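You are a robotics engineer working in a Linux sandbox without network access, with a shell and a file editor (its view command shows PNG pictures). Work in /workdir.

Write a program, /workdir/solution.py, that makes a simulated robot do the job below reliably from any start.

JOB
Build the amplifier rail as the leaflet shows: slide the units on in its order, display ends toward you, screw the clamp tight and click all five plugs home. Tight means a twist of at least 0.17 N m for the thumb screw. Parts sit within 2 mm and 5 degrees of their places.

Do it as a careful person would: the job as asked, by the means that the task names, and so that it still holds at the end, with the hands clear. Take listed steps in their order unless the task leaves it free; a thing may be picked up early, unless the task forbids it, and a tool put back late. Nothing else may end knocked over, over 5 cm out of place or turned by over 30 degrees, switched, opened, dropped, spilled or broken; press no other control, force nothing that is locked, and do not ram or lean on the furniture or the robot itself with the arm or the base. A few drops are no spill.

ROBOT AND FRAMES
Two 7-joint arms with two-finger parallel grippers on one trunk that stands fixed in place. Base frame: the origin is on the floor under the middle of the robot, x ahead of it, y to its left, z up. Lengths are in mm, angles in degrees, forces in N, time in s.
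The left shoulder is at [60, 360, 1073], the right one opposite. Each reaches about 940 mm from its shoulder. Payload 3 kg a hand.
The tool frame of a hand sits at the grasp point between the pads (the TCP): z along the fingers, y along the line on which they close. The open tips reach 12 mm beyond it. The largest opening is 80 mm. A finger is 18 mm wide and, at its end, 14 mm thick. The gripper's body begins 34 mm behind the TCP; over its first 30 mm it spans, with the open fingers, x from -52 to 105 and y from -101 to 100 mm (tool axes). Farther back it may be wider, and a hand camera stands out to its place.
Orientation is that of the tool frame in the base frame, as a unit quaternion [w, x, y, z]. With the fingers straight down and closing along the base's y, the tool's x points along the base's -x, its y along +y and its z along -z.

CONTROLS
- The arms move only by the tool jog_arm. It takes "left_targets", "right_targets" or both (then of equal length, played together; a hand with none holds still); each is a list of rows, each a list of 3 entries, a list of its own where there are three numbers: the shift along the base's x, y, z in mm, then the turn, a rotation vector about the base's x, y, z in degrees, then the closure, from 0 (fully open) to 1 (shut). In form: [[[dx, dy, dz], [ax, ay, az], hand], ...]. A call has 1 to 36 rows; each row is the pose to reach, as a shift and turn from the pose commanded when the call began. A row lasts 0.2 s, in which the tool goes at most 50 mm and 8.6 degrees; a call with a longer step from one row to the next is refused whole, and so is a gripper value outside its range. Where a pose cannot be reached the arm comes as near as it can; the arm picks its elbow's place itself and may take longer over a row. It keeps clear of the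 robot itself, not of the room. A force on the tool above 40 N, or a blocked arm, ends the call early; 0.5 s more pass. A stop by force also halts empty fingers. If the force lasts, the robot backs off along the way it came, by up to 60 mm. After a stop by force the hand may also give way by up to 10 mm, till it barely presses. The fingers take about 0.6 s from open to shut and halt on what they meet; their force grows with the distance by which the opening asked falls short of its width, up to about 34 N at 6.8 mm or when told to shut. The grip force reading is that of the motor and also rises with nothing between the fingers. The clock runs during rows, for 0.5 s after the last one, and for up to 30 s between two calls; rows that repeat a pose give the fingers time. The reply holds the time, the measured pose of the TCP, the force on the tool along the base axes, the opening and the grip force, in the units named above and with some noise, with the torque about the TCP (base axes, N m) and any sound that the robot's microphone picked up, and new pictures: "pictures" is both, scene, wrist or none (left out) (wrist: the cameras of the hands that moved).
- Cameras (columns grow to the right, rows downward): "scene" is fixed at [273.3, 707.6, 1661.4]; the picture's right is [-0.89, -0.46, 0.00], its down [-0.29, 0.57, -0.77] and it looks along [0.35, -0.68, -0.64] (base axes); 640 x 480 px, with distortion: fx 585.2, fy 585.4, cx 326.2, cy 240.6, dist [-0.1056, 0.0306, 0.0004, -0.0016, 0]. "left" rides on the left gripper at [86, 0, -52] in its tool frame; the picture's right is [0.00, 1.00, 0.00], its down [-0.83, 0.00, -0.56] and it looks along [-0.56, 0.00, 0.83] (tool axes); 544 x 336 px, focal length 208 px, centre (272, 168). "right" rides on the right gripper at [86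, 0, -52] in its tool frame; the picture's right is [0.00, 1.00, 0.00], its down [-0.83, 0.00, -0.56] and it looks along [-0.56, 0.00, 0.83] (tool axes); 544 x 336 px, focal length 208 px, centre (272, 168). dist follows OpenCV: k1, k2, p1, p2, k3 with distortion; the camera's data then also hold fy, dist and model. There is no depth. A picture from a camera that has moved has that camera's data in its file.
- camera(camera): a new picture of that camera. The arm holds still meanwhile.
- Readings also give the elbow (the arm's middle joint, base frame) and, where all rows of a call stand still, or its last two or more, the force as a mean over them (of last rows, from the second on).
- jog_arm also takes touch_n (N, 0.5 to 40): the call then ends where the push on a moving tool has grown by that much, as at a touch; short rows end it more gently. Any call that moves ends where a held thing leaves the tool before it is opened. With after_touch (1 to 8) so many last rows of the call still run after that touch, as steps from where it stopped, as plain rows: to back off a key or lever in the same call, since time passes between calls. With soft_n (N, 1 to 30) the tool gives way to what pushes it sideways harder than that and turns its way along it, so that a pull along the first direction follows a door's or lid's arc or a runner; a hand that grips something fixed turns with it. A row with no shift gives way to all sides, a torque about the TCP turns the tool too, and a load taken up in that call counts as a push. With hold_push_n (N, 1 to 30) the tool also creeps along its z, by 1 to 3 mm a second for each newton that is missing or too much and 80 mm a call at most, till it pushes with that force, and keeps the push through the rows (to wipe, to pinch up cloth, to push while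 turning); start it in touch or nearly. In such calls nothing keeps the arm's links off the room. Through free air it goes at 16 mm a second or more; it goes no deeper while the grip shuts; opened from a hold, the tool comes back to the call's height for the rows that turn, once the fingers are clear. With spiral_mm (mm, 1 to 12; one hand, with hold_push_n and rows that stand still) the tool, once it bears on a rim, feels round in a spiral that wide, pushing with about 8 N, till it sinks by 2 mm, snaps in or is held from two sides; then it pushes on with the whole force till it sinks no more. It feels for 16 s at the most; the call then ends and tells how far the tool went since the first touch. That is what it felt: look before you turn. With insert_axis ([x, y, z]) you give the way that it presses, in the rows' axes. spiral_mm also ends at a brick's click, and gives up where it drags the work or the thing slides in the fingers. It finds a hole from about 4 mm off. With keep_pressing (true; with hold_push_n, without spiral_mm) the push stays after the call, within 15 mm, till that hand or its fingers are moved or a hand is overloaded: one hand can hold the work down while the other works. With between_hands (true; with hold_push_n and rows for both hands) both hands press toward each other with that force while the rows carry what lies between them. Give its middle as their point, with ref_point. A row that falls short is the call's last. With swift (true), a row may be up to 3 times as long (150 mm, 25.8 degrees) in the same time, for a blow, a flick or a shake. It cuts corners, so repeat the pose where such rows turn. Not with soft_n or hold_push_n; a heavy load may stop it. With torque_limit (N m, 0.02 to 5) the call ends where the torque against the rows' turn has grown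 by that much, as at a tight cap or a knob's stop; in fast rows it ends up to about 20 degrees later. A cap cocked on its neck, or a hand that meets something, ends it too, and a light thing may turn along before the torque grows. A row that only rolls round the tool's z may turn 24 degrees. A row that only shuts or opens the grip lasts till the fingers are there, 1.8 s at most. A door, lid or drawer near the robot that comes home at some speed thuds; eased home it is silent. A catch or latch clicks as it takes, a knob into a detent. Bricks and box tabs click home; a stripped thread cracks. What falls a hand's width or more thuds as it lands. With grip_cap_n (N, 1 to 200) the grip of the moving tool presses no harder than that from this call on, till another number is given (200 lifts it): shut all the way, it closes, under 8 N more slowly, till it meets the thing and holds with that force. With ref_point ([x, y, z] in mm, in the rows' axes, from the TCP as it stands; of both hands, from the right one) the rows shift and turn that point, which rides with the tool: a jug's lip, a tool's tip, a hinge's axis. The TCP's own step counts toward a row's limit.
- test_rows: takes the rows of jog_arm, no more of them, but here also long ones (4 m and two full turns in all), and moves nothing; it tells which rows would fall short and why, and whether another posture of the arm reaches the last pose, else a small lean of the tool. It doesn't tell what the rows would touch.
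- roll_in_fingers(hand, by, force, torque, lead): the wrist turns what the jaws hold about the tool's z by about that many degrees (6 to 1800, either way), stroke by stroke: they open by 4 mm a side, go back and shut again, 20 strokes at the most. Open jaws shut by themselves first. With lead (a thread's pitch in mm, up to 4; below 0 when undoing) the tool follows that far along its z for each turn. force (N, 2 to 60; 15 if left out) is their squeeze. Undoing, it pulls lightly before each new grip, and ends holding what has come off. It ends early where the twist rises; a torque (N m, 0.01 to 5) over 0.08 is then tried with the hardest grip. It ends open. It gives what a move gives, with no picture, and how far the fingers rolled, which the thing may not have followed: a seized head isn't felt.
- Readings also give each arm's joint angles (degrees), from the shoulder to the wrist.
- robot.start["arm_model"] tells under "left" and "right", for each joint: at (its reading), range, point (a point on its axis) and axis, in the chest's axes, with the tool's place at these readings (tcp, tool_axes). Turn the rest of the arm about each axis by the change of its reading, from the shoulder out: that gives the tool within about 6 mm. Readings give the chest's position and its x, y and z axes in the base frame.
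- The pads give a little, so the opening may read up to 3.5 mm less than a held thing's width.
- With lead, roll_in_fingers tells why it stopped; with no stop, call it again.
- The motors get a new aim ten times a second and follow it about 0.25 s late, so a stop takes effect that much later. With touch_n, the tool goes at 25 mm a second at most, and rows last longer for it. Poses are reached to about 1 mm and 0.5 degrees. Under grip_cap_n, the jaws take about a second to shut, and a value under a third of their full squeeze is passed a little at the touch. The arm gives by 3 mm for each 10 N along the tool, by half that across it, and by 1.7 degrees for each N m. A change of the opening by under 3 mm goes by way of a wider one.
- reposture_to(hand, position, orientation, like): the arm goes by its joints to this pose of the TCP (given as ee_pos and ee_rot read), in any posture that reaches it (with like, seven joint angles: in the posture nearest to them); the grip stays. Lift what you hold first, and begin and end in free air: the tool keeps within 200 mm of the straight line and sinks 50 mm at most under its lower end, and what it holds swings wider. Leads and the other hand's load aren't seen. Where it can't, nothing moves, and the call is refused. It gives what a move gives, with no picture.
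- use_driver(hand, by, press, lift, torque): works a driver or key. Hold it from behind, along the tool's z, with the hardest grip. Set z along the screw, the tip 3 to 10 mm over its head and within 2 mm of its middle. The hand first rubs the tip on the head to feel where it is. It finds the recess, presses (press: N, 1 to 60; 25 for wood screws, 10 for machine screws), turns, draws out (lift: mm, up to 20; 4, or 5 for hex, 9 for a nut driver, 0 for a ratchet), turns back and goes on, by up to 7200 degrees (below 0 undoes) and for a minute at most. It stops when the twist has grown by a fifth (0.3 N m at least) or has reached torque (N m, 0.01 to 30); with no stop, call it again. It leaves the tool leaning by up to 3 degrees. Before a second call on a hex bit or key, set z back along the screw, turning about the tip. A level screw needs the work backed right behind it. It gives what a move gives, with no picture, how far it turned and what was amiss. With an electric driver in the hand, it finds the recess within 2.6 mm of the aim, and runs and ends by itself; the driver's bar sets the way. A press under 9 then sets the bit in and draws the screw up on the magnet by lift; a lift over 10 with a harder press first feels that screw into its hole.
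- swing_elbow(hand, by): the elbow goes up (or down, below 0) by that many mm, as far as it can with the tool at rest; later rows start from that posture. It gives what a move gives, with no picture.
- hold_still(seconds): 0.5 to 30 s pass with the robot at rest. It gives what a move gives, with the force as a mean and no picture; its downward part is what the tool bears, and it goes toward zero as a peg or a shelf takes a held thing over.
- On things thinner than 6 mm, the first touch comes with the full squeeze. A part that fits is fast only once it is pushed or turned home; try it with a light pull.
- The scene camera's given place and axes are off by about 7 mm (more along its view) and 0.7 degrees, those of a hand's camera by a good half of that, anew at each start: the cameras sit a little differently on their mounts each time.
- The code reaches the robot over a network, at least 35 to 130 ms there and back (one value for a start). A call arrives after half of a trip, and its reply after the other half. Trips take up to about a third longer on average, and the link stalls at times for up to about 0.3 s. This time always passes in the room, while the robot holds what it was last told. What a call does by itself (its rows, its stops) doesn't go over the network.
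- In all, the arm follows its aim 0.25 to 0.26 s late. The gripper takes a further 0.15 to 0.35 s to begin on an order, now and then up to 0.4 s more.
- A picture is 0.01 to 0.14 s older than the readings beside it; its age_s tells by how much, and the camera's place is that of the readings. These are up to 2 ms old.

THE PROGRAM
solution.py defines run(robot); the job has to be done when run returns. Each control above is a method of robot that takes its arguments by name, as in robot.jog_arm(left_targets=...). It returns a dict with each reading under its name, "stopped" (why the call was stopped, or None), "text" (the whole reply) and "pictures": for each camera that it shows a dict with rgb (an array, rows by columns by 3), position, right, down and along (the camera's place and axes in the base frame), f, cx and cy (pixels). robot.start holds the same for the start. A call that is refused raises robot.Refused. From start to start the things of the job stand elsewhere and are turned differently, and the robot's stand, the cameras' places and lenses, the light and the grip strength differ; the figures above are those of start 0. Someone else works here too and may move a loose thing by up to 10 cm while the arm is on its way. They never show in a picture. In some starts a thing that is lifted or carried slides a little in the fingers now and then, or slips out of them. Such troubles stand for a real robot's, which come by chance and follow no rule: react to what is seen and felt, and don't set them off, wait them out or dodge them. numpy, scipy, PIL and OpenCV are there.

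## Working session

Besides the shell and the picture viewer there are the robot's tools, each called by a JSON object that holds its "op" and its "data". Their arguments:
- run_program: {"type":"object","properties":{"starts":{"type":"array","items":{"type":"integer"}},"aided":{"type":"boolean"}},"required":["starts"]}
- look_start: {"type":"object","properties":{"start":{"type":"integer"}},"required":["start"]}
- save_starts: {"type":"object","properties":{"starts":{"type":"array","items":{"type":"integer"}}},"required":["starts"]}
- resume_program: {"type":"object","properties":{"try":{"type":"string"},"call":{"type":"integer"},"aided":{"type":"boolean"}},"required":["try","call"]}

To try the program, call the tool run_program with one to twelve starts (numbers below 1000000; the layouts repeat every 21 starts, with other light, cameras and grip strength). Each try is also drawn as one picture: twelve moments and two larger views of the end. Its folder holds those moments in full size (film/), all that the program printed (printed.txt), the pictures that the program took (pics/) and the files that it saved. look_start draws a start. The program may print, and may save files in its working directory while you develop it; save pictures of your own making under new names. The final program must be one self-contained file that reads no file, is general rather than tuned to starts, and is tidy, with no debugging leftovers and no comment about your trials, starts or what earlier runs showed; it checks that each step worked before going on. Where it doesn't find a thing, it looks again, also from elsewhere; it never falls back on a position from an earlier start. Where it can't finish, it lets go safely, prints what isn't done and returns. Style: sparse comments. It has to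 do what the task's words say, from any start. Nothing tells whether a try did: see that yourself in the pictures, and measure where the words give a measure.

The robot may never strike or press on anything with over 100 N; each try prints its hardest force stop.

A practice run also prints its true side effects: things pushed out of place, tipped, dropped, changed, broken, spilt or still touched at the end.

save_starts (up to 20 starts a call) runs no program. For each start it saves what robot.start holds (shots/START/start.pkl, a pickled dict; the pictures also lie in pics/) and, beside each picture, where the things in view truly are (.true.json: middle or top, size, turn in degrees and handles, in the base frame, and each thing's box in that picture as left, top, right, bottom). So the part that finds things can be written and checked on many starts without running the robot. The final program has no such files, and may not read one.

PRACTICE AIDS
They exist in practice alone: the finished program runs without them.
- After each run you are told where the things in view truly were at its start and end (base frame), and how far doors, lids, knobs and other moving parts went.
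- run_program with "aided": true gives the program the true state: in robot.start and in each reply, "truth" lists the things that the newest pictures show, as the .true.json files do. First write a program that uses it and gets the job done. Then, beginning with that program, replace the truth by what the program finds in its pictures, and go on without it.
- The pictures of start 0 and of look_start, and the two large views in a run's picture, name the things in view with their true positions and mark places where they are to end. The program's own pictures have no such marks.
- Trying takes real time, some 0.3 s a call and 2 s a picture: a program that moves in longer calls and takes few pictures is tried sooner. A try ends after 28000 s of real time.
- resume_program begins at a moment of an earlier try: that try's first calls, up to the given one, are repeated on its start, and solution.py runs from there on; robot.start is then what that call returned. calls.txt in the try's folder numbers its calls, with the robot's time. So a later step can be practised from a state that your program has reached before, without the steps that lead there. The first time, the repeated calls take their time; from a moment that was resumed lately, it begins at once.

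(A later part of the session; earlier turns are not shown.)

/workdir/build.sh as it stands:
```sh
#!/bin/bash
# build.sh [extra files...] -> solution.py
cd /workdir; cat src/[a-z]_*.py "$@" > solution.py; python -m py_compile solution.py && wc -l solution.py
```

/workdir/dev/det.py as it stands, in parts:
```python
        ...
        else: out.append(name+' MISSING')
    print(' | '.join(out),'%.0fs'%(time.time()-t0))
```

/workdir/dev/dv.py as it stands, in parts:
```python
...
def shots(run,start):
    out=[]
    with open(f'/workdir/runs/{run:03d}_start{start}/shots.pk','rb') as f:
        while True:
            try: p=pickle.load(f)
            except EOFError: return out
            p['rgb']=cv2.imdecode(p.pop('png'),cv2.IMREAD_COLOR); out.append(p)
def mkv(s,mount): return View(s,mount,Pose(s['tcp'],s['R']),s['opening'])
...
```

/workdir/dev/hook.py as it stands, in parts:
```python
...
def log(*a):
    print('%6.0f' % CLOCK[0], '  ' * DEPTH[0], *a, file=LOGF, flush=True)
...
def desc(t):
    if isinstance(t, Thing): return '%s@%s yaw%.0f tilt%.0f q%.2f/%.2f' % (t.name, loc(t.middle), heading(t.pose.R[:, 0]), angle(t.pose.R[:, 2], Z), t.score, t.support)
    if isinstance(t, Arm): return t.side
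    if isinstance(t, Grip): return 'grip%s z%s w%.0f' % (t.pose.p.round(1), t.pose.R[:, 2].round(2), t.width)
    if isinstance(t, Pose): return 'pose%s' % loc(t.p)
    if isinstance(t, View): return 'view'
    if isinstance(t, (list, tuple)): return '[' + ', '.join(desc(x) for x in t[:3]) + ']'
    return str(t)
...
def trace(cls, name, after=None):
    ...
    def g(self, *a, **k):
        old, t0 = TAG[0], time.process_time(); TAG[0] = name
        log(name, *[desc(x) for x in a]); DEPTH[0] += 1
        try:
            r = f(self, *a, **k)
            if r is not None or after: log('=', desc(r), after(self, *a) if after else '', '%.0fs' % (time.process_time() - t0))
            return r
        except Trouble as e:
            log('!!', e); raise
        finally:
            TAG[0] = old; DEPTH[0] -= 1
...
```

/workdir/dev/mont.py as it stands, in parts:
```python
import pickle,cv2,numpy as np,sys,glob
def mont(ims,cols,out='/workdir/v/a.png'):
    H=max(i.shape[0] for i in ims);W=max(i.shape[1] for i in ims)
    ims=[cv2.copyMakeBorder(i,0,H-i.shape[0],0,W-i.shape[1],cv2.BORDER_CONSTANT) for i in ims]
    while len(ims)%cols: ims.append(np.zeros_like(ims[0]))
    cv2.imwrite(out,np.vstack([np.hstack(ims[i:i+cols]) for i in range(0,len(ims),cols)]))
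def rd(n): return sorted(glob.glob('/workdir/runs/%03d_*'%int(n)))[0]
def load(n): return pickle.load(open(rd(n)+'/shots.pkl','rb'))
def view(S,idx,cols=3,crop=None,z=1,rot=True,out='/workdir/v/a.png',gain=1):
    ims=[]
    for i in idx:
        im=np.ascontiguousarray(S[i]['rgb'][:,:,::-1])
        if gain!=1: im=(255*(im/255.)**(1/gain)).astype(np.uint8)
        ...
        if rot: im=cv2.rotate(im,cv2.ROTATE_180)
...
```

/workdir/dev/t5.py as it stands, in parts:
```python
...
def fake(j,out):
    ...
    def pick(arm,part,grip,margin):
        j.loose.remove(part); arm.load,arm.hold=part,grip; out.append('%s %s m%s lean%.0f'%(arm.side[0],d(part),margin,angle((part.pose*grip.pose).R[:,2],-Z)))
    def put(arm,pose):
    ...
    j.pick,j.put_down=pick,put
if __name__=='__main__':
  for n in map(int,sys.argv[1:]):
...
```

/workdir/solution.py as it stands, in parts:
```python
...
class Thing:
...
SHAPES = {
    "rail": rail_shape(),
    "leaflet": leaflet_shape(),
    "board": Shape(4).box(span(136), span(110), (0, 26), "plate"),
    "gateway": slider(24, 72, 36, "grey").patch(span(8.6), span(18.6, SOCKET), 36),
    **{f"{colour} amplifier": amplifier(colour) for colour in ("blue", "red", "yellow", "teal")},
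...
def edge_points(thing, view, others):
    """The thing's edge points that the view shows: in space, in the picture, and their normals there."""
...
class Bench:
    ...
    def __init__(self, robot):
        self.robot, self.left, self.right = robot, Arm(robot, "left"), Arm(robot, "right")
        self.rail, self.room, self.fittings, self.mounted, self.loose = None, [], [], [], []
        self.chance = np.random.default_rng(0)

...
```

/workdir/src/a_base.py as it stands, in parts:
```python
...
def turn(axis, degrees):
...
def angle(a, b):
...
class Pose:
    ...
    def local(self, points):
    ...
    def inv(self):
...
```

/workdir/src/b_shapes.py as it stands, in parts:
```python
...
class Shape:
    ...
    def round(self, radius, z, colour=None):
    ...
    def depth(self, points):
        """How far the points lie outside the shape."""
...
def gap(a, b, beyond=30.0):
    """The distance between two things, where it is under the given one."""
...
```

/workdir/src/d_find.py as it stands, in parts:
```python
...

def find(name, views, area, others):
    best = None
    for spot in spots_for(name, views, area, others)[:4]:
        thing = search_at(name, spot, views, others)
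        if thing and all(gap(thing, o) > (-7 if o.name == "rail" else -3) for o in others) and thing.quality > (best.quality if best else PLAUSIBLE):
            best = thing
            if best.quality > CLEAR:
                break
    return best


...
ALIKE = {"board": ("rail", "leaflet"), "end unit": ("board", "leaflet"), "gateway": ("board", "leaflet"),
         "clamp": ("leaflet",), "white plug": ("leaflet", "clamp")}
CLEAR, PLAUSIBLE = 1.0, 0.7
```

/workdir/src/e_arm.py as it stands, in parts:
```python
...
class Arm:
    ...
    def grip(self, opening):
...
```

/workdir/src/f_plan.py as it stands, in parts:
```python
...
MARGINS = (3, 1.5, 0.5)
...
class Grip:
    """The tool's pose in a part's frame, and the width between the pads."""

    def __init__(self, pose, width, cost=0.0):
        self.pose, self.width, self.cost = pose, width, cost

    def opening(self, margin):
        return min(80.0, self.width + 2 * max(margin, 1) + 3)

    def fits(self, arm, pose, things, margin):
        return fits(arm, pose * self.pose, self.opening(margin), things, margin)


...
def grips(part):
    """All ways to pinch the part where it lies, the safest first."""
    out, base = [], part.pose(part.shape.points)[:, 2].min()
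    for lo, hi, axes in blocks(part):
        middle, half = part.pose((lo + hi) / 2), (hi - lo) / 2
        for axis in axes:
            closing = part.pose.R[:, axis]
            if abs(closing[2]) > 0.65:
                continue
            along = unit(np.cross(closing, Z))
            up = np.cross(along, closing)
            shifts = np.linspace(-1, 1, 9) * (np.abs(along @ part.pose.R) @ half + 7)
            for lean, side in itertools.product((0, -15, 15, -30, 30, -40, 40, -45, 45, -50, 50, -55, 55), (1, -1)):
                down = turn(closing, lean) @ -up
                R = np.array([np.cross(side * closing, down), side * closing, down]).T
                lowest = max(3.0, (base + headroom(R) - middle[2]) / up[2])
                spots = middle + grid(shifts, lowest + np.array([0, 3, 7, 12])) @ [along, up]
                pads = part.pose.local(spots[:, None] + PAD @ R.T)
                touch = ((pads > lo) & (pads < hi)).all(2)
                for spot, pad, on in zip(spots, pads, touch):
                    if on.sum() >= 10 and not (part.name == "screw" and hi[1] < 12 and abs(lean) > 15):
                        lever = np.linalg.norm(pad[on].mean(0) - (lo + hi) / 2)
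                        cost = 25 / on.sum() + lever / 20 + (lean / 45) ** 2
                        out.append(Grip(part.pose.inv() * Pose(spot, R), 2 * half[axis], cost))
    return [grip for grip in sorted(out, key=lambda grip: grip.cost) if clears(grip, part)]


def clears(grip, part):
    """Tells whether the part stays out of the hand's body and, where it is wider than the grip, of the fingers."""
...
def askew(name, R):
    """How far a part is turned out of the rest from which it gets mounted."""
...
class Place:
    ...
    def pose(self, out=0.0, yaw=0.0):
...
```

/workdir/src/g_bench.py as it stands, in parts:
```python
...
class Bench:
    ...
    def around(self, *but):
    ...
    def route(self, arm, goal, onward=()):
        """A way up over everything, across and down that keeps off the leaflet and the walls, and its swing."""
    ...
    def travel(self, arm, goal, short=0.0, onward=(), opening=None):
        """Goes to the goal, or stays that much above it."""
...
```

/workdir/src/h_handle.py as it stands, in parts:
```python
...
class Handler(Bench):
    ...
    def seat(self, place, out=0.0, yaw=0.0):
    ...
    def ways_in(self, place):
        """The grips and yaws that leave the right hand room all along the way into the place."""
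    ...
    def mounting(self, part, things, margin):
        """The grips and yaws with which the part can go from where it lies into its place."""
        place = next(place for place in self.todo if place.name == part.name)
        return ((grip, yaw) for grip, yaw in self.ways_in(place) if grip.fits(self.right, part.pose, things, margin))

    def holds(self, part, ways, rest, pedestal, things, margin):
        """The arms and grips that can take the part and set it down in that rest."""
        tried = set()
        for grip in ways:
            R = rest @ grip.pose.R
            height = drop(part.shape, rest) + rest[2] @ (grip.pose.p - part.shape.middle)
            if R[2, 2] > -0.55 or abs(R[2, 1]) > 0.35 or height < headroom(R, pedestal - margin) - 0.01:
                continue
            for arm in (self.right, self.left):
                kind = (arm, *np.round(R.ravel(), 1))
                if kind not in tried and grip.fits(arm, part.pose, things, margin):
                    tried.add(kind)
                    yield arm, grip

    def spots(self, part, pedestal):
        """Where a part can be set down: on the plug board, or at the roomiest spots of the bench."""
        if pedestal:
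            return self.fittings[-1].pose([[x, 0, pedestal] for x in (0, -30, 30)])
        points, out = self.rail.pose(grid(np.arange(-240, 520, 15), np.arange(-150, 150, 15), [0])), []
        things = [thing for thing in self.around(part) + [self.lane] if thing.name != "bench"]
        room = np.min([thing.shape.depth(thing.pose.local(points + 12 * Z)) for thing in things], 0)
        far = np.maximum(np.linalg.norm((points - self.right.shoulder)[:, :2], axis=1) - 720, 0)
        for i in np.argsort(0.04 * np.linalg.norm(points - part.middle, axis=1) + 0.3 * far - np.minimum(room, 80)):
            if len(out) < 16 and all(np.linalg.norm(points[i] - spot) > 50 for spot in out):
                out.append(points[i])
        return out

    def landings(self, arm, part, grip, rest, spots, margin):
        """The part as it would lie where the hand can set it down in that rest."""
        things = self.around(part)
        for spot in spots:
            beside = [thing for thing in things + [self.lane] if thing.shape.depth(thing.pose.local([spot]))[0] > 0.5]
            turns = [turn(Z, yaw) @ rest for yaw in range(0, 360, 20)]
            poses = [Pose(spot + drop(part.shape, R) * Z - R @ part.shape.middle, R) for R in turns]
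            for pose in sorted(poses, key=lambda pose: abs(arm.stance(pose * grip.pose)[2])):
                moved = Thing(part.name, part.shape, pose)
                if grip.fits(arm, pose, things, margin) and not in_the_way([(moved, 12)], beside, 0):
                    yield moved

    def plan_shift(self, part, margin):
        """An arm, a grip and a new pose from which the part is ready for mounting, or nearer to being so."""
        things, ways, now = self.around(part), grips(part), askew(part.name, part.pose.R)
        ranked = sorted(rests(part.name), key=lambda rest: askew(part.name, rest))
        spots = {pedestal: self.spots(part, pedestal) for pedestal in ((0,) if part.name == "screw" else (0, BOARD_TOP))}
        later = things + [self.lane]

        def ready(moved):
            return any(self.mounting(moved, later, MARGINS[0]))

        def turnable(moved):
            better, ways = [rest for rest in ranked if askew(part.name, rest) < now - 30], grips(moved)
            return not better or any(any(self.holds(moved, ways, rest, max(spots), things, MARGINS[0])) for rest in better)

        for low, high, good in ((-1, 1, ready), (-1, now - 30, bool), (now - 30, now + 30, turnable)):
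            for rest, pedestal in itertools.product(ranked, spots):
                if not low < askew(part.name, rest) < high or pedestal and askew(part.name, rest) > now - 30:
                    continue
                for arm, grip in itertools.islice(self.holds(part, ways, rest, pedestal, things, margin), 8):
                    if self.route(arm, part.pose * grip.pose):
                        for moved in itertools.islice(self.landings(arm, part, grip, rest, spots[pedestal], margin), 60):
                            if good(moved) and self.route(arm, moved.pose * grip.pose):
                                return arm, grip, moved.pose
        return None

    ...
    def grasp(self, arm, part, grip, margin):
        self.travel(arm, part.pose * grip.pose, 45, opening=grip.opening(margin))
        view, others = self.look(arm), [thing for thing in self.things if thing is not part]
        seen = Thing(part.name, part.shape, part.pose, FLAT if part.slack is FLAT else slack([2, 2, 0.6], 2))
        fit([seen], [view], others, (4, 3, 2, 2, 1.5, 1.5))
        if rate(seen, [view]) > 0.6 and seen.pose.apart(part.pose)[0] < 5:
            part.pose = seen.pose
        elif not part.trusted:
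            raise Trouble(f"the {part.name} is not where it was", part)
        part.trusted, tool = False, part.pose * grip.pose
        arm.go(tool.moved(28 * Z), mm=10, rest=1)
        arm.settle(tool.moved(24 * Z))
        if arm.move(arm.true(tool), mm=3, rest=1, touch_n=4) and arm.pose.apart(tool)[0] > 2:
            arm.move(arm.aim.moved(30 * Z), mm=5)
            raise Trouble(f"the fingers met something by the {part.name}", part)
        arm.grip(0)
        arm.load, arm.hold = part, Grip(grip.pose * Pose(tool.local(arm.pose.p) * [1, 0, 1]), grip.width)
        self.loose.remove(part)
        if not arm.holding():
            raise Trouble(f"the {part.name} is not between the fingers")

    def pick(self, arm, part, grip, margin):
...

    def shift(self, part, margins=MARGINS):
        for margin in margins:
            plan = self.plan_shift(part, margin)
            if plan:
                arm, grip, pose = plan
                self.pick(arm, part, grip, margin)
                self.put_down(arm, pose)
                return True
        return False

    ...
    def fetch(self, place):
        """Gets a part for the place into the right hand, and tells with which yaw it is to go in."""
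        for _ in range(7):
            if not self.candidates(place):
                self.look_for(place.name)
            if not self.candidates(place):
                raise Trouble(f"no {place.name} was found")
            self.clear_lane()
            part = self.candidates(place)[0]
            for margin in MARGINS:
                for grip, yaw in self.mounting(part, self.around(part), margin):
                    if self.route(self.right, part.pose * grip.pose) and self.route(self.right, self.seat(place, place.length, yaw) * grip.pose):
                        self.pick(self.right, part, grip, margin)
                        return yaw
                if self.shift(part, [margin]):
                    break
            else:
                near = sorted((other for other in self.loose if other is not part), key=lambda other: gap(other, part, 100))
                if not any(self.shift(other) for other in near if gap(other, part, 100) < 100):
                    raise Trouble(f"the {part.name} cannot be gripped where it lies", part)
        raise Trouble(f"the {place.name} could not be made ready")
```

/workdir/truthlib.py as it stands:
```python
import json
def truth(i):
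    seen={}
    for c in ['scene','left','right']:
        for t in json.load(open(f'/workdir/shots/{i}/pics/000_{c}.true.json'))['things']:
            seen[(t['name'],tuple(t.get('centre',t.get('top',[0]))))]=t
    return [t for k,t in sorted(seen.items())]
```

```bash
cd /workdir; python - <<'E'
def sub(f,a,b):
    s=open(f).read(); assert a in s,(f,a); open(f,'w').write(s.replace(a,b,1))
f='src/f_plan.py'
sub(f,'''    """The tool's pose in a part's frame, and the width between the pads."""

    def __init__(self, pose, width, cost=0.0):
        self.pose, self.width, self.cost = pose, width, cost

    def opening(self, margin):
        return min(80.0, self.width + 2 * max(margin, 1) + 3)

    def fits(self, arm, pose, things, margin):
        return fits(arm, pose * self.pose, self.opening(margin), things, margin)
''','''    """The tool's pose in a part's frame and the width between the pads. A twisted grip turns the part as it shuts."""

    def __init__(self, pose, width, twist=0.0):
        self.pose, self.width, self.twist = pose, width, twist

    def tool(self, pose):
        tool = pose * self.pose
        return Pose(tool.p, turn(Z, self.twist) @ tool.R) if self.twist else tool

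    def opening(self, margin):
        return min(80.0, self.width + 2 * max(margin, 1) + 3 + abs(self.twist) * (0.5 + 0.7 * abs(self.pose.R[2, 0])))

    def fits(self, arm, pose, things, margin):
        return fits(arm, self.tool(pose), self.opening(margin), things, margin)
''')
sub(f,'out.append(Grip(part.pose.inv() * Pose(spot, R), 2 * half[axis], cost))','out.append((cost, Grip(part.pose.inv() * Pose(spot, R), 2 * half[axis])))')
sub(f,'return [grip for grip in sorted(out, key=lambda grip: grip.cost) if clears(grip, part)]\n','''return [grip for _, grip in sorted(out, key=lambda pair: pair[0]) if clears(grip, part)]


def twisted_grips(part):
    narrow = [grip for grip in grips(part) if grip.width < 20]
    return [Grip(grip.pose, grip.width, twist) for twist in (15, -15, 30, -30, 40, -40) for grip in narrow]
''')
f='src/h_handle.py'
sub(f,'''        return ((grip, yaw) for grip, yaw in self.ways_in(place) if grip.fits(self.right, part.pose, things, margin))
''','''        return ((grip, yaw) for grip, yaw in self.ways_in(place) if grip.fits(self.right, part.pose, things, margin)
                and self.route(self.right, grip.tool(part.pose))
                and self.route(self.right, grip.tool(self.seat(place, place.length, yaw))))
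''')
sub(f,'''                kind = (arm, *np.round(R.ravel(), 1))
                if kind not in tried and grip.fits(arm, part.pose, things, margin):
                    tried.add(kind)
                    yield arm, grip
''','''                kind = (arm, grip.twist, *np.round(R.ravel(), 1))
                if kind not in tried and grip.fits(arm, part.pose, things + [part] * bool(grip.twist), margin):
                    tried.add(kind)
                    if self.route(arm, grip.tool(part.pose)):
                        yield arm, grip
''')
sub(f,'np.arange(-240, 520, 15)','np.arange(-240, 451, 15)')
sub(f,'''        things = self.around(part)
        for spot in spots:''','''        things, grip = self.around(part), Grip(grip.pose, grip.width)
        for spot in spots:''')
sub(f,'def plan_shift(self, part, margin):','def plan_shift(self, part, margin, ways):')
sub(f,'things, ways, now = self.around(part), grips(part), askew(part.name, part.pose.R)','things, now = self.around(part), askew(part.name, part.pose.R)')
sub(f,'''                    if self.route(arm, part.pose * grip.pose):
                        for moved in itertools.islice(self.landings(arm, part, grip, rest, spots[pedestal], margin), 60):
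                            if good(moved) and self.route(arm, moved.pose * grip.pose):
                                return arm, grip, moved.pose
''','''                    for moved in itertools.islice(self.landings(arm, part, grip, rest, spots[pedestal], margin), 60):
                        if good(moved) and self.route(arm, moved.pose * grip.pose):
                            return arm, grip, moved.pose
''')
sub(f,'self.travel(arm, part.pose * grip.pose, 45, opening','self.travel(arm, grip.tool(part.pose), 45, opening')
sub(f,'part.trusted, tool = False, part.pose * grip.pose','part.trusted, tool = False, grip.tool(part.pose)')
sub(f,'''    def shift(self, part, margins=MARGINS):
        for margin in margins:
            plan = self.plan_shift(part, margin)
''','''    def shift(self, part, margins=MARGINS, ways=grips):
        for margin in margins:
            plan = self.plan_shift(part, margin, ways(part))
''')
sub(f,'''                    if self.route(self.right, part.pose * grip.pose) and self.route(self.right, self.seat(place, place.length, yaw) * grip.pose):
                        self.pick(self.right, part, grip, margin)
                        return yaw
''','''                    self.pick(self.right, part, grip, margin)
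                    return yaw
''')
sub(f,'''if not any(self.shift(other) for other in near if gap(other, part, 100) < 100):''','''if not (self.shift(part, MARGINS[1:], twisted_grips) or any(self.shift(other) for other in near if gap(other, part, 100) < 100)):''')
sub('dev/hook.py',"'grip%s z%s w%.0f' % (t.pose.p.round(1), t.pose.R[:, 2].round(2), t.width)","'grip%s z%s w%.0f%s' % (t.pose.p.round(1), t.pose.R[:, 2].round(2), t.width, ' twist%d' % t.twist if t.twist else '')")
sub('dev/hook.py',"log(name, *[desc(x) for x in a]);","log(name, *[desc(x) for x in a if not (name == 'plan_shift' and isinstance(x, list))]);")
sub('dev/t5.py',"angle((part.pose*grip.pose).R[:,2],-Z)))","angle((part.pose*grip.pose).R[:,2],-Z))+(' tw%d'%grip.twist if grip.twist else ''))")
E
./build.sh dev/hook.py; cd dev; (python t5.py 1 4 > /tmp/a.txt 2>&1 & python t5.py 8 9 > /tmp/b.txt 2>&1; wait); cat /tmp/a.txt /tmp/b.txt
```

```text
1736 solution.py
1 ways [2, 2, 4, 4, 4, 4, 4, 4, 12, 12, 12, 12, 12] 6s
   SHIFT r whi[89, 37, 18]/0 m3 lean15->whi[-45, -150, 12]/0 | SHIFT r whi[76, 81, 12]/0 m3 lean0->whi[285, -135, 12]/0 | SHIFT l gre[-69, 93, 12]/0 m3 lean15->gre[-120, -135, 12]/0 | r cla[463, 95, 10]/0 m3 lean10 | r scr[-200, -136, 9]/0 m3 lean45 | SHIFT l whi[-238, -49, 12]/0 m3 lean0->whi[-15, -150, 12]/0
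4 ways [2, 4, 4, 4, 4, 4, 4, 4, 12, 12, 12, 12, 6] 6s
   SHIFT r whi[95, -59, 12]/0 m3 lean0->whi[300, -150, 12]/0 | SHIFT l whi[-55, 31, 12]/0 m3 lean15->whi[-225, -150, 12]/0 | (46s) | SHIFT r red[300, 14, 19]/0 m3 lean0->red[60, -150, 19]/0 | SHIFT r yel[492, -130, 19]/0 m3 lean15->yel[60, -150, 19]/0 | (5s) | SHIFT r scr[-91, -151, 9]/0 m3 lean0->scr[60, -150, 9]/0 | r scr[60, -150, 9]/0 m3 lean45 | SHIFT r gre[-150, -96, 12]/0 m3 lean0->gre[-120, -150, 12]/0 | r gre[-120, -150, 12]/0 m3 lean10
8 ways [2, 4, 4, 4, 4, 4, 8, 4, 12, 12, 12, 12, 8] 5s
   SHIFT r gat[120, 61, 18]/0 m3 lean15->gat[150, -150, 18]/0 | SHIFT r end[356, 167, 18]/0 m1.5 lean45 tw-40->end[360, 0, 18]/0 | (6s) | r scr[13, -113, 9]/0 m3 lean45 | SHIFT r whi[-160, -86, 5]/90 m3 lean45->whi[-128, 20, 38]/0 | SHIFT l whi[-128, 20, 38]/0 m3 lean0->whi[-75, -135, 12]/0 | SHIFT r whi[-161, -85, 9]/64 m3 lean16->whi[-105, -135, 12]/0 | r gre[54, -109, 12]/0 m3 lean10
9 ways [4, 4, 4, 4, 4, 4, 8, 4, 12, 12, 12, 12, 12] 6s
   SHIFT r end[172, -79, 18]/0 m3 lean0->end[165, -150, 18]/0 | SHIFT r scr[119, 56, 11]/8 m3 lean0->scr[-75, -120, 9]/0 | SHIFT r whi[47, 46, 18]/0 m3 lean0->whi[-195, -150, 12]/0 | SHIFT r whi[198, 29, 12]/0 m3 lean0->whi[390, 15, 12]/0 | SHIFT r whi[-45, 14, 5]/90 m3 lean15->whi[360, -135, 5]/90 | (4s) | r scr[-75, -120, 9]/0 m3 lean45 | SHIFT r whi[360, -135, 5]/90 m3 lean45->whi[-126, 14, 38]/0
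```

```bash
cd /workdir; python - <<'E'
def sub(f,a,b):
    s=open(f).read(); assert a in s,(f,a); open(f,'w').write(s.replace(a,b,1))
f='src/d_find.py'
sub(f,'"white plug": ("leaflet", "clamp")}','"white plug": ("leaflet", "clamp", "white plug")}')
sub(f,'''if thing and all(gap(thing, o) > (-7 if o.name == "rail" else -3) for o in others) and thing.quality''','''if thing and not any(overlap(thing, o) for o in others) and thing.quality''')
sub(f,'''def find(name,''','''def overlap(a, b):
    return gap(a, b) < -7 or b.name != "rail" and b.shape.depth(b.pose.local([a.middle]))[0] < 2.5


def find(name,''')
sub('dev/det.py',"    print(' | '.join(out)","    W=[t.middle for t in others if t.name=='white plug']; out.append('mind %.0f'%min(np.linalg.norm(a-c) for a,c in itertools.combinations(W,2)))\n    print(' | '.join(out)")
E
./build.sh dev/hook.py; cd dev; rm /tmp/stock8.pk; (python det.py 1 3 4 5 > /tmp/a.txt 2>&1 & python det.py 6 8 9 10 > /tmp/b.txt 2>&1; wait); cat /tmp/a.txt /tmp/b.txt
```

```text
1740 solution.py
1 leaf 0.41 [-5. -0.] 0.1 | boa 1.35 | gat 1.04 | blu 1.41 | red 1.31 | yel 1.34 | tea 1.36 | end 1.41 | cla 1.21 | scr 1.25 | gre 1.27 | whi 1.20 | whi 1.11 | whi 1.07 | whi 1.07 | mind 46 45s
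3 leaf 0.47 [-4.  2.] -0.5 | boa 1.35 | gat 1.00 | blu 1.51 | red 1.46 | yel 1.52 | tea 1.46 | end 1.35 | cla 1.27 | scr 1.15 | gre 1.29 | whi 1.23 | whi 1.10 | whi 1.03 | whi 1.28 | mind 114 54s
4 leaf 0.42 [-3.  2.] -0.1 | boa 1.50 | gat 1.08 | blu 1.58 | red 1.50 | yel 1.52 | tea 1.46 | end 1.21 | cla 1.42 | scr 1.20 | gre 1.31 | whi 1.23 | whi 1.17 | whi 1.15 | whi 1.31 | mind 73 67s
5 leaf 0.47 [-4.  1.] -0.1 | boa 1.49 | gat 0.92 | blu 1.53 | red 1.53 | yel 1.45 | tea 1.43 | end 1.14 | cla 1.43 | scr 1.13 | gre~1.21 | whi 1.32 | whi 1.34 | whi 1.14 | whi 1.16 | mind 100 76s
6 leaf 0.47 [-3.  2.] -0.1 | boa 1.43 | gat 0.96 | blu 1.37 | red 1.45 | yel 1.46 | tea 1.40 | end 1.21 | cla 1.28 | scr 1.20 | gre 1.31 | whi 1.08 | whi 1.26 | whi 1.16 | whi 1.06 | mind 119 53s
8 leaf 0.45 [-4.  1.] 0.4 | boa 1.38 | gat 1.06 | blu 1.52 | red 1.40 | yel 1.45 | tea 1.38 | end 1.53 | cla 1.38 | scr 1.13 | gre 1.22 | whi 1.22 | whi 1.20 | whi 1.16 | whi 1.10 | mind 45 42s
9 leaf 0.49 [-3. -1.] 0.4 | boa 1.46 | gat 1.15 | blu 1.55 | red 1.46 | yel 1.58 | tea 1.62 | end 1.42 | cla 1.47 | scr~1.17 | gre 1.38 | whi 1.33 | whi 1.17 | whi 1.26 | whi 1.28 | mind 99 54s
10 leaf 0.44 [-4.  1.] 0.3 | boa 1.31 | gat 1.01 | blu 1.48 | red 1.30 | yel 1.47 | tea 1.25 | end 1.35 | cla 1.39 | scr 1.26 | gre 1.23 | whi 1.46 | whi 1.36 | whi 1.15 | whi~1.09 | mind 47 76s
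```

{"op": "run_program", "data": {"starts": [10]}}

```text
start 10: the program ran to its end; ended at 1515 s after 797 calls; force stops 2, the hardest at 40 N; side effects: none; picture: runs/025_start10/film.png
truly, at the start (base frame, mm): gateway unit middle [641.0, -171.0, 758.0], turned 26.0 degrees; rail amplifier middle [665.0, -344.0, 759.0], turned 46.0 degrees; rail amplifier middle [765.0, -302.0, 759.0], turned -113.0 degrees; rail amplifier middle [788.0, -185.0, 759.0], turned 13.0 degrees; rail amplifier middle [569.0, -420.0, 759.0], turned 169.0 degrees; end unit middle [675.0, -497.0, 758.0], turned 46.0 degrees; end clamp middle [622.0, -417.0, 750.0], turned 33.0 degrees; terminal plug middle [591.0, -75.0, 752.0], turned 77.0 degrees; amplifier plug middle [725.0, -131.0, 762.0], turned -69.0 degrees; amplifier plug middle [646.0, 1.0, 752.0], turned 101.0 degrees; amplifier plug middle [605.0, -22.0, 752.0], turned -167.0 degrees; amplifier plug middle [802.0, -103.0, 752.0], turned 155.0 degrees; thumb screw middle [565.0, 18.0, 748.0], turned 56.0 degrees; plug board middle [715.0, 52.0, 753.0], turned -90.0 degrees
truly, at the end (base frame, mm): gateway unit middle [725.0, -100.0, 773.0], turned -90.0 degrees; rail amplifier middle [725.0, -118.0, 774.0], turned -90.0 degrees; rail amplifier middle [725.0, -130.0, 774.0], turned -90.0 degrees; rail amplifier middle [725.0, -142.0, 774.0], turned -90.0 degrees; rail amplifier middle [725.0, -154.0, 774.0], turned -90.0 degrees; end unit middle [725.0, -166.0, 773.0], turned -90.0 degrees; end clamp middle [725.0, -181.0, 765.0], turned -90.0 degrees; terminal plug middle [591.0, -75.0, 752.0], turned 77.0 degrees; amplifier plug middle [646.0, 1.0, 752.0], turned 101.0 degrees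; amplifier plug middle [605.0, -22.0, 752.0], turned -167.0 degrees; amplifier plug middle [575.0, -253.0, 752.0], turned 60.0 degrees; thumb screw middle [725.0, -181.0, 785.0], turned 145.0 degrees; blue work shorts middle [673.0, 615.0, 743.0]
Trying again: the fingers met something by the white plug
Trying again: the end unit sticks on the rail
Trying again: the end unit sticks on the rail
Trying again: the end unit sticks on the rail
Trying again: the end unit sticks on the rail
Trying again: the clamp does not sit right in the fingers
Trying again: the screw in the clamp is not in its place
Trying again: the white plug is not where it was
Trying again: the screw is not where it was
Trying again: the screw in the clamp is not in its place
Trying again: stopped in row 12 (right hand): the force on the tool passed its limit at 40 N (the readings are from after the stop); the commanded pose is now the measured one
Trying again: the screw is not where it was
Trying again: the screw cannot be gripped where it lies
Trying again: the screw is not where it was
Trying again: stopped in row 7 (right hand): the force on the tool passed its limit at 40 N (the readings are from after the stop); the commanded pose is now the measured one
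Trying again: the screw cannot be gripped where it lies
Gave up: the screw cannot be gripped where it lies
Not done: screw in the clamp, white plug in the teal amplifier, white plug in the yellow amplifier, white plug in the red amplifier, white plug in the blue amplifier, green plug in the gateway
sim 1515 s, real 1910 s, cpu 208 s, 178 pics
```

View /workdir/runs/025_start10/film.png

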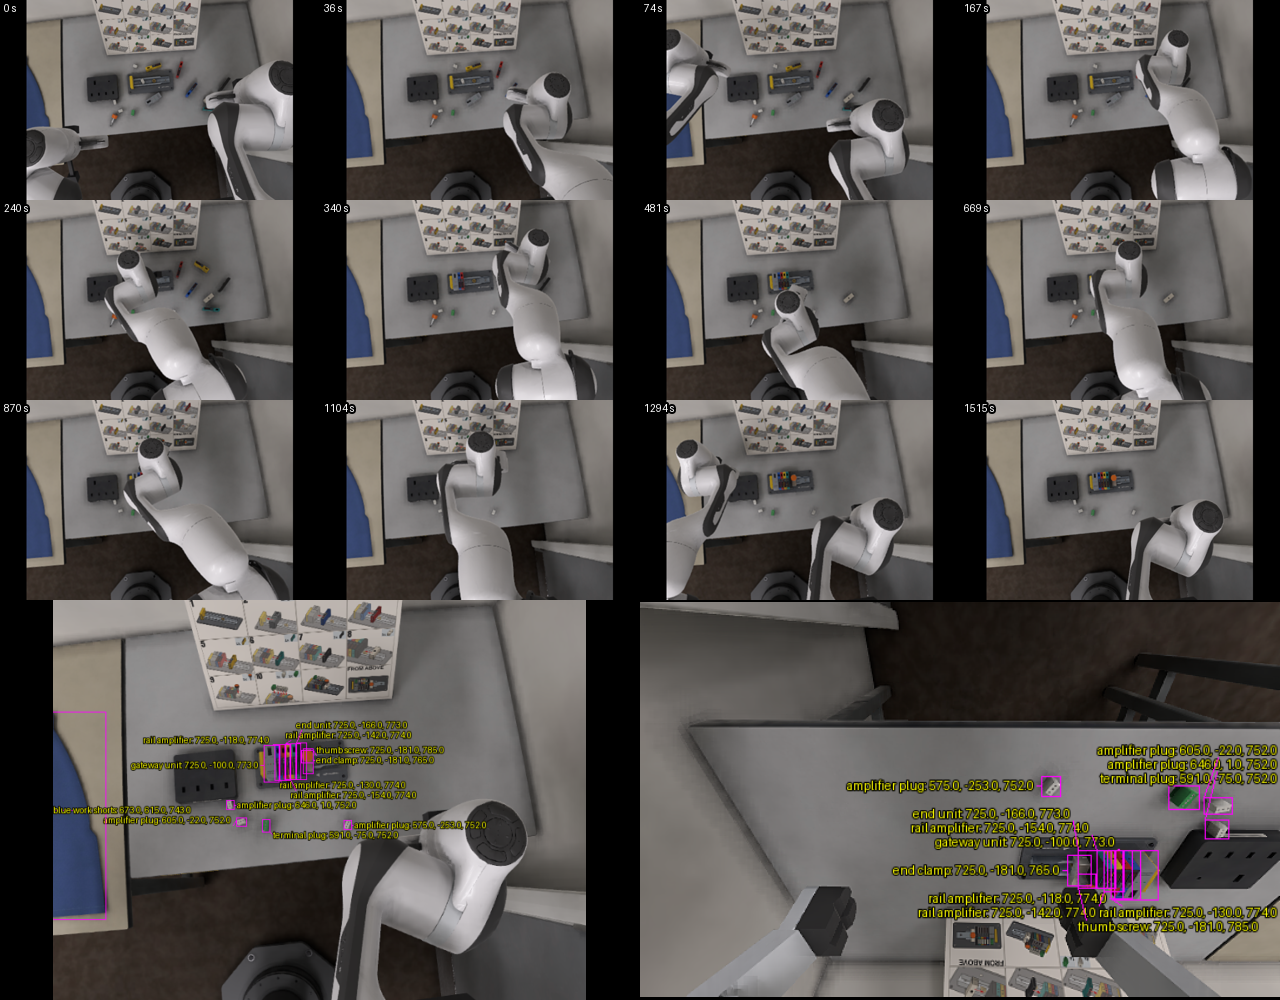

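```bash
cd /workdir; cat > dev/lg.sh <<'E'
#!/bin/bash
# lg.sh run start [from to]
f=/workdir/runs/$(printf %03d $1)_start$2/log.txt
sed -n "${3:-1},${4:-\$}p" $f | sed -e 's/; the commanded pose is now the measured one//; s/ (the readings are from after the stop)//; s/ (right hand)//; s/ (left hand)//; s/stopped: stopped/stopped/; s/  */ /g; s/\[ /[/g; s/ \]/]/g' | grep -v '^ *[0-9]* align' | grep -v '^ *[0-9]* check_hold' | cut -c1-${W:-190}
E
chmod +x dev/lg.sh; wc -l runs/025_start10/log.txt; dev/lg.sh 25 10 1 175
```

```text
989 runs/025_start10/log.txt
 0 survey 0
 26 tuck 35
 28 = None elbow [252.4 -417.5 542.3] 0s
 81 take_stock [view, view, view] [[513.48 1090.45]
 [-681.05 228.22]]
 81 = None 
 rail@[76.4 -0. 23.1] yaw-90 tilt0 q0.63/0.66
 leaflet@[113.2 235.5 123.7] yaw-92 tilt30 q0.00/0.40
 board@[-139.3 -10.2 13.] yaw90 tilt0 q0.70/0.71
 gateway@[83.3 -84.2 18.1] yaw26 tilt0 q0.45/0.57
 blue amplifier@[256. -59.5 18.7] yaw46 tilt0 q0.93/0.55
 red amplifier@[214.1 40. 18.7] yaw-112 tilt0 q0.75/0.49
 yellow amplifier@[97.6 63.1 18.7] yaw13 tilt0 q0.84/0.63
 teal amplifier@[332. -155.4 18.7] yaw169 tilt0 q0.80/0.49
 end unit@[408.7 -49.7 18.] yaw46 tilt0 q0.78/0.53
 clamp@[329.7 -103.2 10.] yaw-147 tilt0 q0.82/0.52
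 screw@[-105.3 -159.9 8.8] yaw-31 tilt79 q0.64/0.58
 green plug@[-12.6 -133.8 12.] yaw-103 tilt0 q0.77/0.47
 white plug@[-65.6 -120.3 12.] yaw-167 tilt0 q0.73/0.65
 white plug@[-88.2 -79. 12.] yaw101 tilt0 q0.64/0.63
 white plug@[15.6 77. 12.] yaw156 tilt0 q0.59/0.53
 white plug@[42.6 -0.5 23.6] yaw108 tilt22 q0.56/0.42 missing [] mounts [1.66 -1.21 6.7 0.39 -0.1 -0.11] [0.2 0.81 2.23 -0.52 0.22 -0.01] 41s
 81 slide_on gateway on the rail
 81 plan_shift white plug@[42.6 -0.5 23.6] yaw108 tilt22 q0.56/0.42 3
 81 = [right, grip[-0. 7.1 24.3] z[-0. -0.73 -0.69] w10, pose[165. -150. 0.]] 1s
 81 grasp right white plug@[42.6 -0.5 23.6] yaw108 tilt22 q0.56/0.42 grip[-0. 7.1 24.3] z[-0. -0.73 -0.69] w10 3
 116 tuck -35
 117 = None elbow [274. -656.6 658.2] 0s
 124 pic 16
 124 seen white plug@[42.3 -0.5 23.7] yaw109 tilt22 q0.37/0.65
 129 > r [46.4 -3.4 52.3] load F [-1. 0.2 -0.1] w 19.2 elbow 275.1 | stopped in row 5: the force on the tool changed by as much as was asked; the commanded pose now lies on the row's line, a
 131 !! the fingers met something by the white plug
 131 !! the fingers met something by the white plug
 131 recover the fingers met something by the white plug
 131 views_of [724.18 -129.53 763.67]
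 135 pic 17
 140 pic 18
 144 pic 19
 144 = [view, view, view] 1s
 144 take_stock [view, view, view] [[574.18 874.18]
 [-279.53 20.47]]
 144 = None 
 rail@[76.4 -0. 23.1] yaw-90 tilt0 q0.63/0.66
 leaflet@[113.2 235.5 123.7] yaw-92 tilt30 q0.00/0.40
 board@[-139.3 -10.2 13.] yaw90 tilt0 q0.70/0.71
 gateway@[83.3 -84.2 18.1] yaw26 tilt0 q0.45/0.57
 blue amplifier@[256. -59.5 18.7] yaw46 tilt0 q0.93/0.55
 red amplifier@[214.1 40. 18.7] yaw-112 tilt0 q0.75/0.49
 yellow amplifier@[97.6 63.1 18.7] yaw13 tilt0 q0.84/0.63
 teal amplifier@[332. -155.4 18.7] yaw169 tilt0 q0.80/0.49
 end unit@[408.7 -49.7 18.] yaw46 tilt0 q0.78/0.53
 clamp@[329.7 -103.2 10.] yaw-147 tilt0 q0.82/0.52
 screw@[-105.3 -159.9 8.8] yaw-31 tilt79 q0.64/0.58
 green plug@[-12.6 -133.8 12.] yaw-103 tilt0 q0.77/0.47
 white plug@[-65.6 -120.3 12.] yaw-167 tilt0 q0.73/0.65
 white plug@[-88.2 -79. 12.] yaw101 tilt0 q0.64/0.63
 white plug@[15.6 77. 12.] yaw156 tilt0 q0.59/0.53
 white plug@[-66.9 137.8 41.9] yaw79 tilt64 q0.69/0.54 missing [] mounts [1.66 -1.21 6.7 0.39 -0.1 -0.11] [0.2 0.81 2.23 -0.52 0.22 -0.01] 2s
 144 slide_on gateway on the rail
 144 plan_shift yellow amplifier@[97.6 63.1 18.7] yaw13 tilt0 q0.84/0.63 3
 144 = [right, grip[-0. 0. 21.] z[-0. -0. -1.] w12, pose[315. 45. 0.]] 0s
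 144 grasp right yellow amplifier@[97.6 63.1 18.7] yaw13 tilt0 q0.84/0.63 grip[-0. 0. 21.] z[-0. -0. -1.] w12 3
 152 pic 20
 152 seen yellow amplifier@[97.3 63.7 18.7] yaw13 tilt0 q0.79/0.61
 161 = None w 11.4 F [1. 1.1 0.3] 0s
 162 put_down right pose[315. 45. 0.]
 167 pic 21
 167 = view yellow amplifier@[313.6 45.7 33.5] yaw139 tilt2 q0.84/0.52 grip[-0.5 2.2 22.4] z[0.02 -0.02 -1.] w12 w 11.4 0s
 171 > r [316.6 44. 22.1] load [314.6 45.2 -0.3] F [-0.2 -0.8 0.1] w 11.4 elbow 271.8 | stopped in row 8: the force on the tool changed by as much as was asked; the commanded pose now lies o
 175 plan_shift white plug@[15.6 77. 12.] yaw156 tilt0 q0.59/0.53 3
 175 = [right, grip[-0. 0. 19.] z[-0.26 -0. -0.97] w18, pose[165. -150. 0.]] 0s
 175 grasp right white plug@[15.6 77. 12.] yaw156 tilt0 q0.59/0.53 grip[-0. 0. 19.] z[-0.26 -0. -0.97] w18 3
 181 pic 22
 181 seen white plug@[15.3 76.8 12.] yaw154 tilt0 q0.74/0.56
 189 = None w 17.4 F [0.2 0.1 -0.1] 0s
 191 put_down right pose[165. -150. 0.]
 195 pic 23
 195 = view white plug@[164.5 -150.3 25.1] yaw60 tilt1 q0.59/0.38 grip[-0.8 0.2 19.2] z[-0.27 -0.01 -0.96] w18 w 17.4 0s
 201 > r [166.1 -149.8 18.5] load [165.5 -149.2 -0.6] F [-0.4 0.6 0.2] w 17.4 elbow 173.4 | stopped in row 9: the force on the tool changed by as much as was asked; the commanded pose now li
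 204 grasp right gateway@[83.3 -84.2 18.1] yaw26 tilt0 q0.45/0.57 grip[0. 0. 27.] z[0. 0. -1.] w72 3
 212 pic 24
 212 seen gateway@[83.7 -84.1 18.1] yaw26 tilt0 q0.50/0.67
 221 = None w 71.9 F [-0.5 0.5 0.4] 1s
 227 pic 25
 227 = view gateway@[145.8 0.5 46.9] yaw-90 tilt1 q0.45/0.56 grip[0.1 0. 27.7] z[-0.01 0. -1.] w72 w 71.9 0s
 227 = None [724.85 -87.83 740.] -90.08 0s
 227 set_on gateway on the rail 0
 232 > r [145. 0.5 42.6] load [144.9 0.3 15.] F [0.5 -0.2 0.1] w 71.9 elbow 212.0 | stopped in row 11: the force on the tool changed by as much as was asked; the commanded pose now lies on t
 233 slide gateway on the rail 0
 245 > r [11.5 0.4 42.7] load [11.6 0.3 15.] F [-0.3 -0.9 -1.1] w 71.9 elbow 160.0 | stopped in row 23: the force on the tool changed by as much as was asked; the commanded pose now lies on 
 245 pic 26
 245 = view gateway@[11. 0.5 33.3] yaw-90 tilt0 q0.45/0.53 grip[-0.2 0.1 27.4] z[-0. 0. -1.] w72 w 71.9 0s
 245 = None [724.51 -87.49 740.] -90.14 0s
 249 pic 27
 249 = None [724.47 -87.31 740.] -90.10 0s
 249 seen_in gateway on the rail [view]
 249 = gateway@[11.9 0.3 32.7] yaw-90 tilt0 q0.38/0.69 0s
 249 = gateway@[11.9 0.3 32.7] yaw-90 tilt0 q0.38/0.69 5s
 249 slide_on blue amplifier on the rail
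 249 grasp right blue amplifier@[255.9 -59.3 18.7] yaw46 tilt0 q0.93/0.55 grip[5. 0. 27.] z[0. 0. -1.] w72 3
 253 pic 28
 253 seen blue amplifier@[255.6 -59.1 18.7] yaw46 tilt0 q0.90/0.58
 262 = None w 71.4 F [0.5 -0.9 -0.1] 0s
 268 pic 29
 268 = view blue amplifier@[144.9 -1.5 49.5] yaw-91 tilt1 q0.93/0.47 grip[7.1 -0.1 26.1] z[-0.01 0. -1.] w72 w 71.4 0s
 268 = None [725.11 -87.11 740.] -90.03 0s
 268 set_on blue amplifier on the rail 0
 275 > r [152.1 0.5 42.5] load [144.9 0.6 16.4] F [-0.3 -0.7 -1.3] w 71.4 elbow 131.1 | stopped in row 11: the force on the tool changed by as much as was asked; the commanded pose now lies 
 275 slide blue amplifier on the rail 0
 286 > r [36.8 0.2 42.4] load [29.8 0.2 16.2] F [-1.2 -0.2 -0.2] w 71.4 elbow 95.1 | stopped in row 22: the force on the tool changed by as much as was asked; the commanded pose now lies on 
 286 pic 30
 286 = view blue amplifier@[29. -0.4 35.] yaw-90 tilt2 q0.93/0.52 grip[7.7 -0.1 25.9] z[-0.03 0.01 -1.] w72 w 71.4 0s
 286 = None [725.15 -86.7 740.] -90.09 0s
 290 pic 31
 290 = None [725.17 -87.01 740.] -90.10 0s
 290 seen_in blue amplifier on the rail [view]
 290 = blue amplifier@[30.8 0.1 33.6] yaw-90 tilt0 q0.51/0.58 0s
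 290 = blue amplifier@[30.8 0.1 33.6] yaw-90 tilt0 q0.51/0.58 2s
 290 slide_on red amplifier on the rail
 290 grasp right red amplifier@[214.3 39.5 18.6] yaw-112 tilt0 q0.75/0.49 grip[5. 0. 27.] z[0. 0. -1.] w72 3
 297 pic 32
 297 seen red amplifier@[213.7 39.5 18.6] yaw-113 tilt0 q1.00/0.69
 306 = None w 71.4 F [-0.8 -0.1 -0.8] 1s
 310 pic 33
 310 = view red amplifier@[145.5 1.5 48.5] yaw-89 tilt1 q0.75/0.52 grip[3.9 -0.6 28.] z[-0. 0.02 -1.] w72 w 71.4 0s
 310 = None [724.82 -87.59 740.] -90.12 0s
 310 set_on red amplifier on the rail 0
 316 > r [148.8 -1.1 43.6] load [144.9 -0.5 15.6] F [0.1 0.3 -0.8] w 71.4 elbow 223.6 | stopped in row 10: the force on the tool changed by as much as was asked; the commanded pose now lies 
 316 slide red amplifier on the rail 0
 327 > r [45.9 -0.2 43.5] load [42.1 0.3 15.5] F [0.6 -0.5 -0.4] w 71.4 elbow 185.1 | stopped in row 21: the force on the tool changed by as much as was asked; the commanded pose now lies on
 327 pic 34
 327 = view red amplifier@[43. 0.4 35.3] yaw-90 tilt1 q0.75/0.57 grip[2.1 -0.4 27.1] z[0.02 0.02 -1.] w72 w 71.4 0s
 327 = None [724.79 -87.43 740.] -90.16 0s
 330 pic 35
 330 = None [724.76 -87.18 740.] -90.20 0s
 330 seen_in red amplifier on the rail [view]
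 330 = red amplifier@[41.6 -0.4 33.4] yaw-91 tilt0 q0.97/0.77 0s
 330 = red amplifier@[41.6 -0.4 33.4] yaw-91 tilt0 q0.97/0.77 2s
 330 slide_on yellow amplifier on the rail
 330 grasp right yellow amplifier@[314.6 45.6 18.6] yaw140 tilt0 q0.00/0.00 grip[5. 0. 27.] z[0. 0. -1.] w72 3
 336 pic 36
 336 seen yellow amplifier@[316.3 45.4 18.6] yaw139 tilt0 q0.96/0.62
 344 = None w 71.5 F [0.1 -0.3 0.] 0s
 350 pic 37
 350 = view yellow amplifier@[145.2 -0.2 49.1] yaw-90 tilt1 q0.00/0.51 grip[4.7 -0.5 27.3] z[0. 0.02 -1.] w72 w 71.5 0s
 350 = None [725. -87.54 740.] -90.17 0s
 350 set_on yellow amplifier on the rail 0
 356 > r [150.4 0.1 43.1] load [145.6 0.5 15.9] F [0.4 -0.2 -0.8] w 71.5 elbow 223.2 | stopped in row 10: the force on the tool changed by as much as was asked; the commanded pose now lies o
 357 slide yellow amplifier on the rail 0
 366 > r [59.5 0.1 43.2] load [54.8 0.6 15.9] F [-0.4 -1.6 -1.1] w 71.5 elbow 188.0 | stopped in row 19: the force on the tool changed by as much as was asked; the commanded pose now lies on
 366 pic 38
 366 = view yellow amplifier@[55.1 0.8 35.3] yaw-90 tilt1 q0.00/0.57 grip[3.5 -0.5 26.6] z[0.02 0.02 -1.] w72 w 71.5 0s
 366 = None [724.73 -87.36 740.] -90.20 0s
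 370 pic 39
```

```bash
cd /workdir; for d in runs/024_start*; do echo $d $(stat -c %y $d/solution.py $d/printed.txt | cut -c12-19); done; cd dev; cat > pv.py <<'E'
"""pv.py run start idx... [-z zoom] : pictures of a run with what the program believed"""
from dv import *
def things(s): return [Thing(n,SHAPES[n],Pose(p,R)) for k in ('fittings','mounted','loose','load') for n,p,R in s[k]]
def render(s,over=True,z=1,box=None,gain=1.3,T=None):
    v=mkv(s,s['mount']); T=things(s) if T is None else T; x0,y0,x1,y1=box or (0,0,544,336)
    im=(255*(v.rgb[y0:y1,x0:x1,::-1]/255)**(1/gain)).astype(np.uint8); im=cv2.resize(im,None,fx=z,fy=z,interpolation=cv2.INTER_CUBIC)
    for t in T if over else ():
        for p in edge_points(t,v,T)[1]: cv2.circle(im,tuple(np.round(((p-[x0,y0]+.5)*z-.5)*16).astype(int)),7,(255,0,255),-1,cv2.LINE_AA,4)
    return cv2.rotate(im,cv2.ROTATE_180)
if __name__=='__main__':
    import argparse; a=argparse.ArgumentParser(); a.add_argument('n',type=int,nargs='+'); a.add_argument('-z',type=float,default=1); a.add_argument('-b',type=int,nargs=4); a.add_argument('-c',type=int,default=2); a.add_argument('-r',action='store_true'); a=a.parse_args()
    S=shots(*a.n[:2]); ims=[]
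    for i in a.n[2:]:
        im=render(S[i],not a.r,a.z,a.b).copy(); cv2.putText(im,str(i),(3,16),0,0.6,(0,255,255),1); ims.append(im)
    mont(ims,a.c)
E
python pv.py 25 10 16 17 18 19 -z 1.2 -r; grep -n -m12 -A3 ' 12[4-9]\.' ../runs/025_start10/calls.txt | head -20
```

```text
runs/024_start0 19:53:50 19:54:18
runs/024_start1 19:53:50 19:56:08
runs/024_start10 19:52:56 19:55:54
runs/024_start2 19:52:57 19:53:31
runs/024_start4 19:52:55 19:55:42
runs/024_start5 19:53:23 19:55:46
runs/024_start6 19:53:20 19:55:47
runs/024_start7 19:53:25 19:53:57
runs/024_start8 19:53:26 19:55:42
runs/024_start9 19:52:57 19:55:37
56:56 124.0 s jog_arm
57:57 124.1 s camera
58:58 125.6 s jog_arm
59:59 126.6 s jog_arm
60:60 127.6 s jog_arm
61:61 129.2 s jog_arm
62-62 131.0 s jog_arm
63-63 131.8 s jog_arm
64-64 134.6 s jog_arm
```

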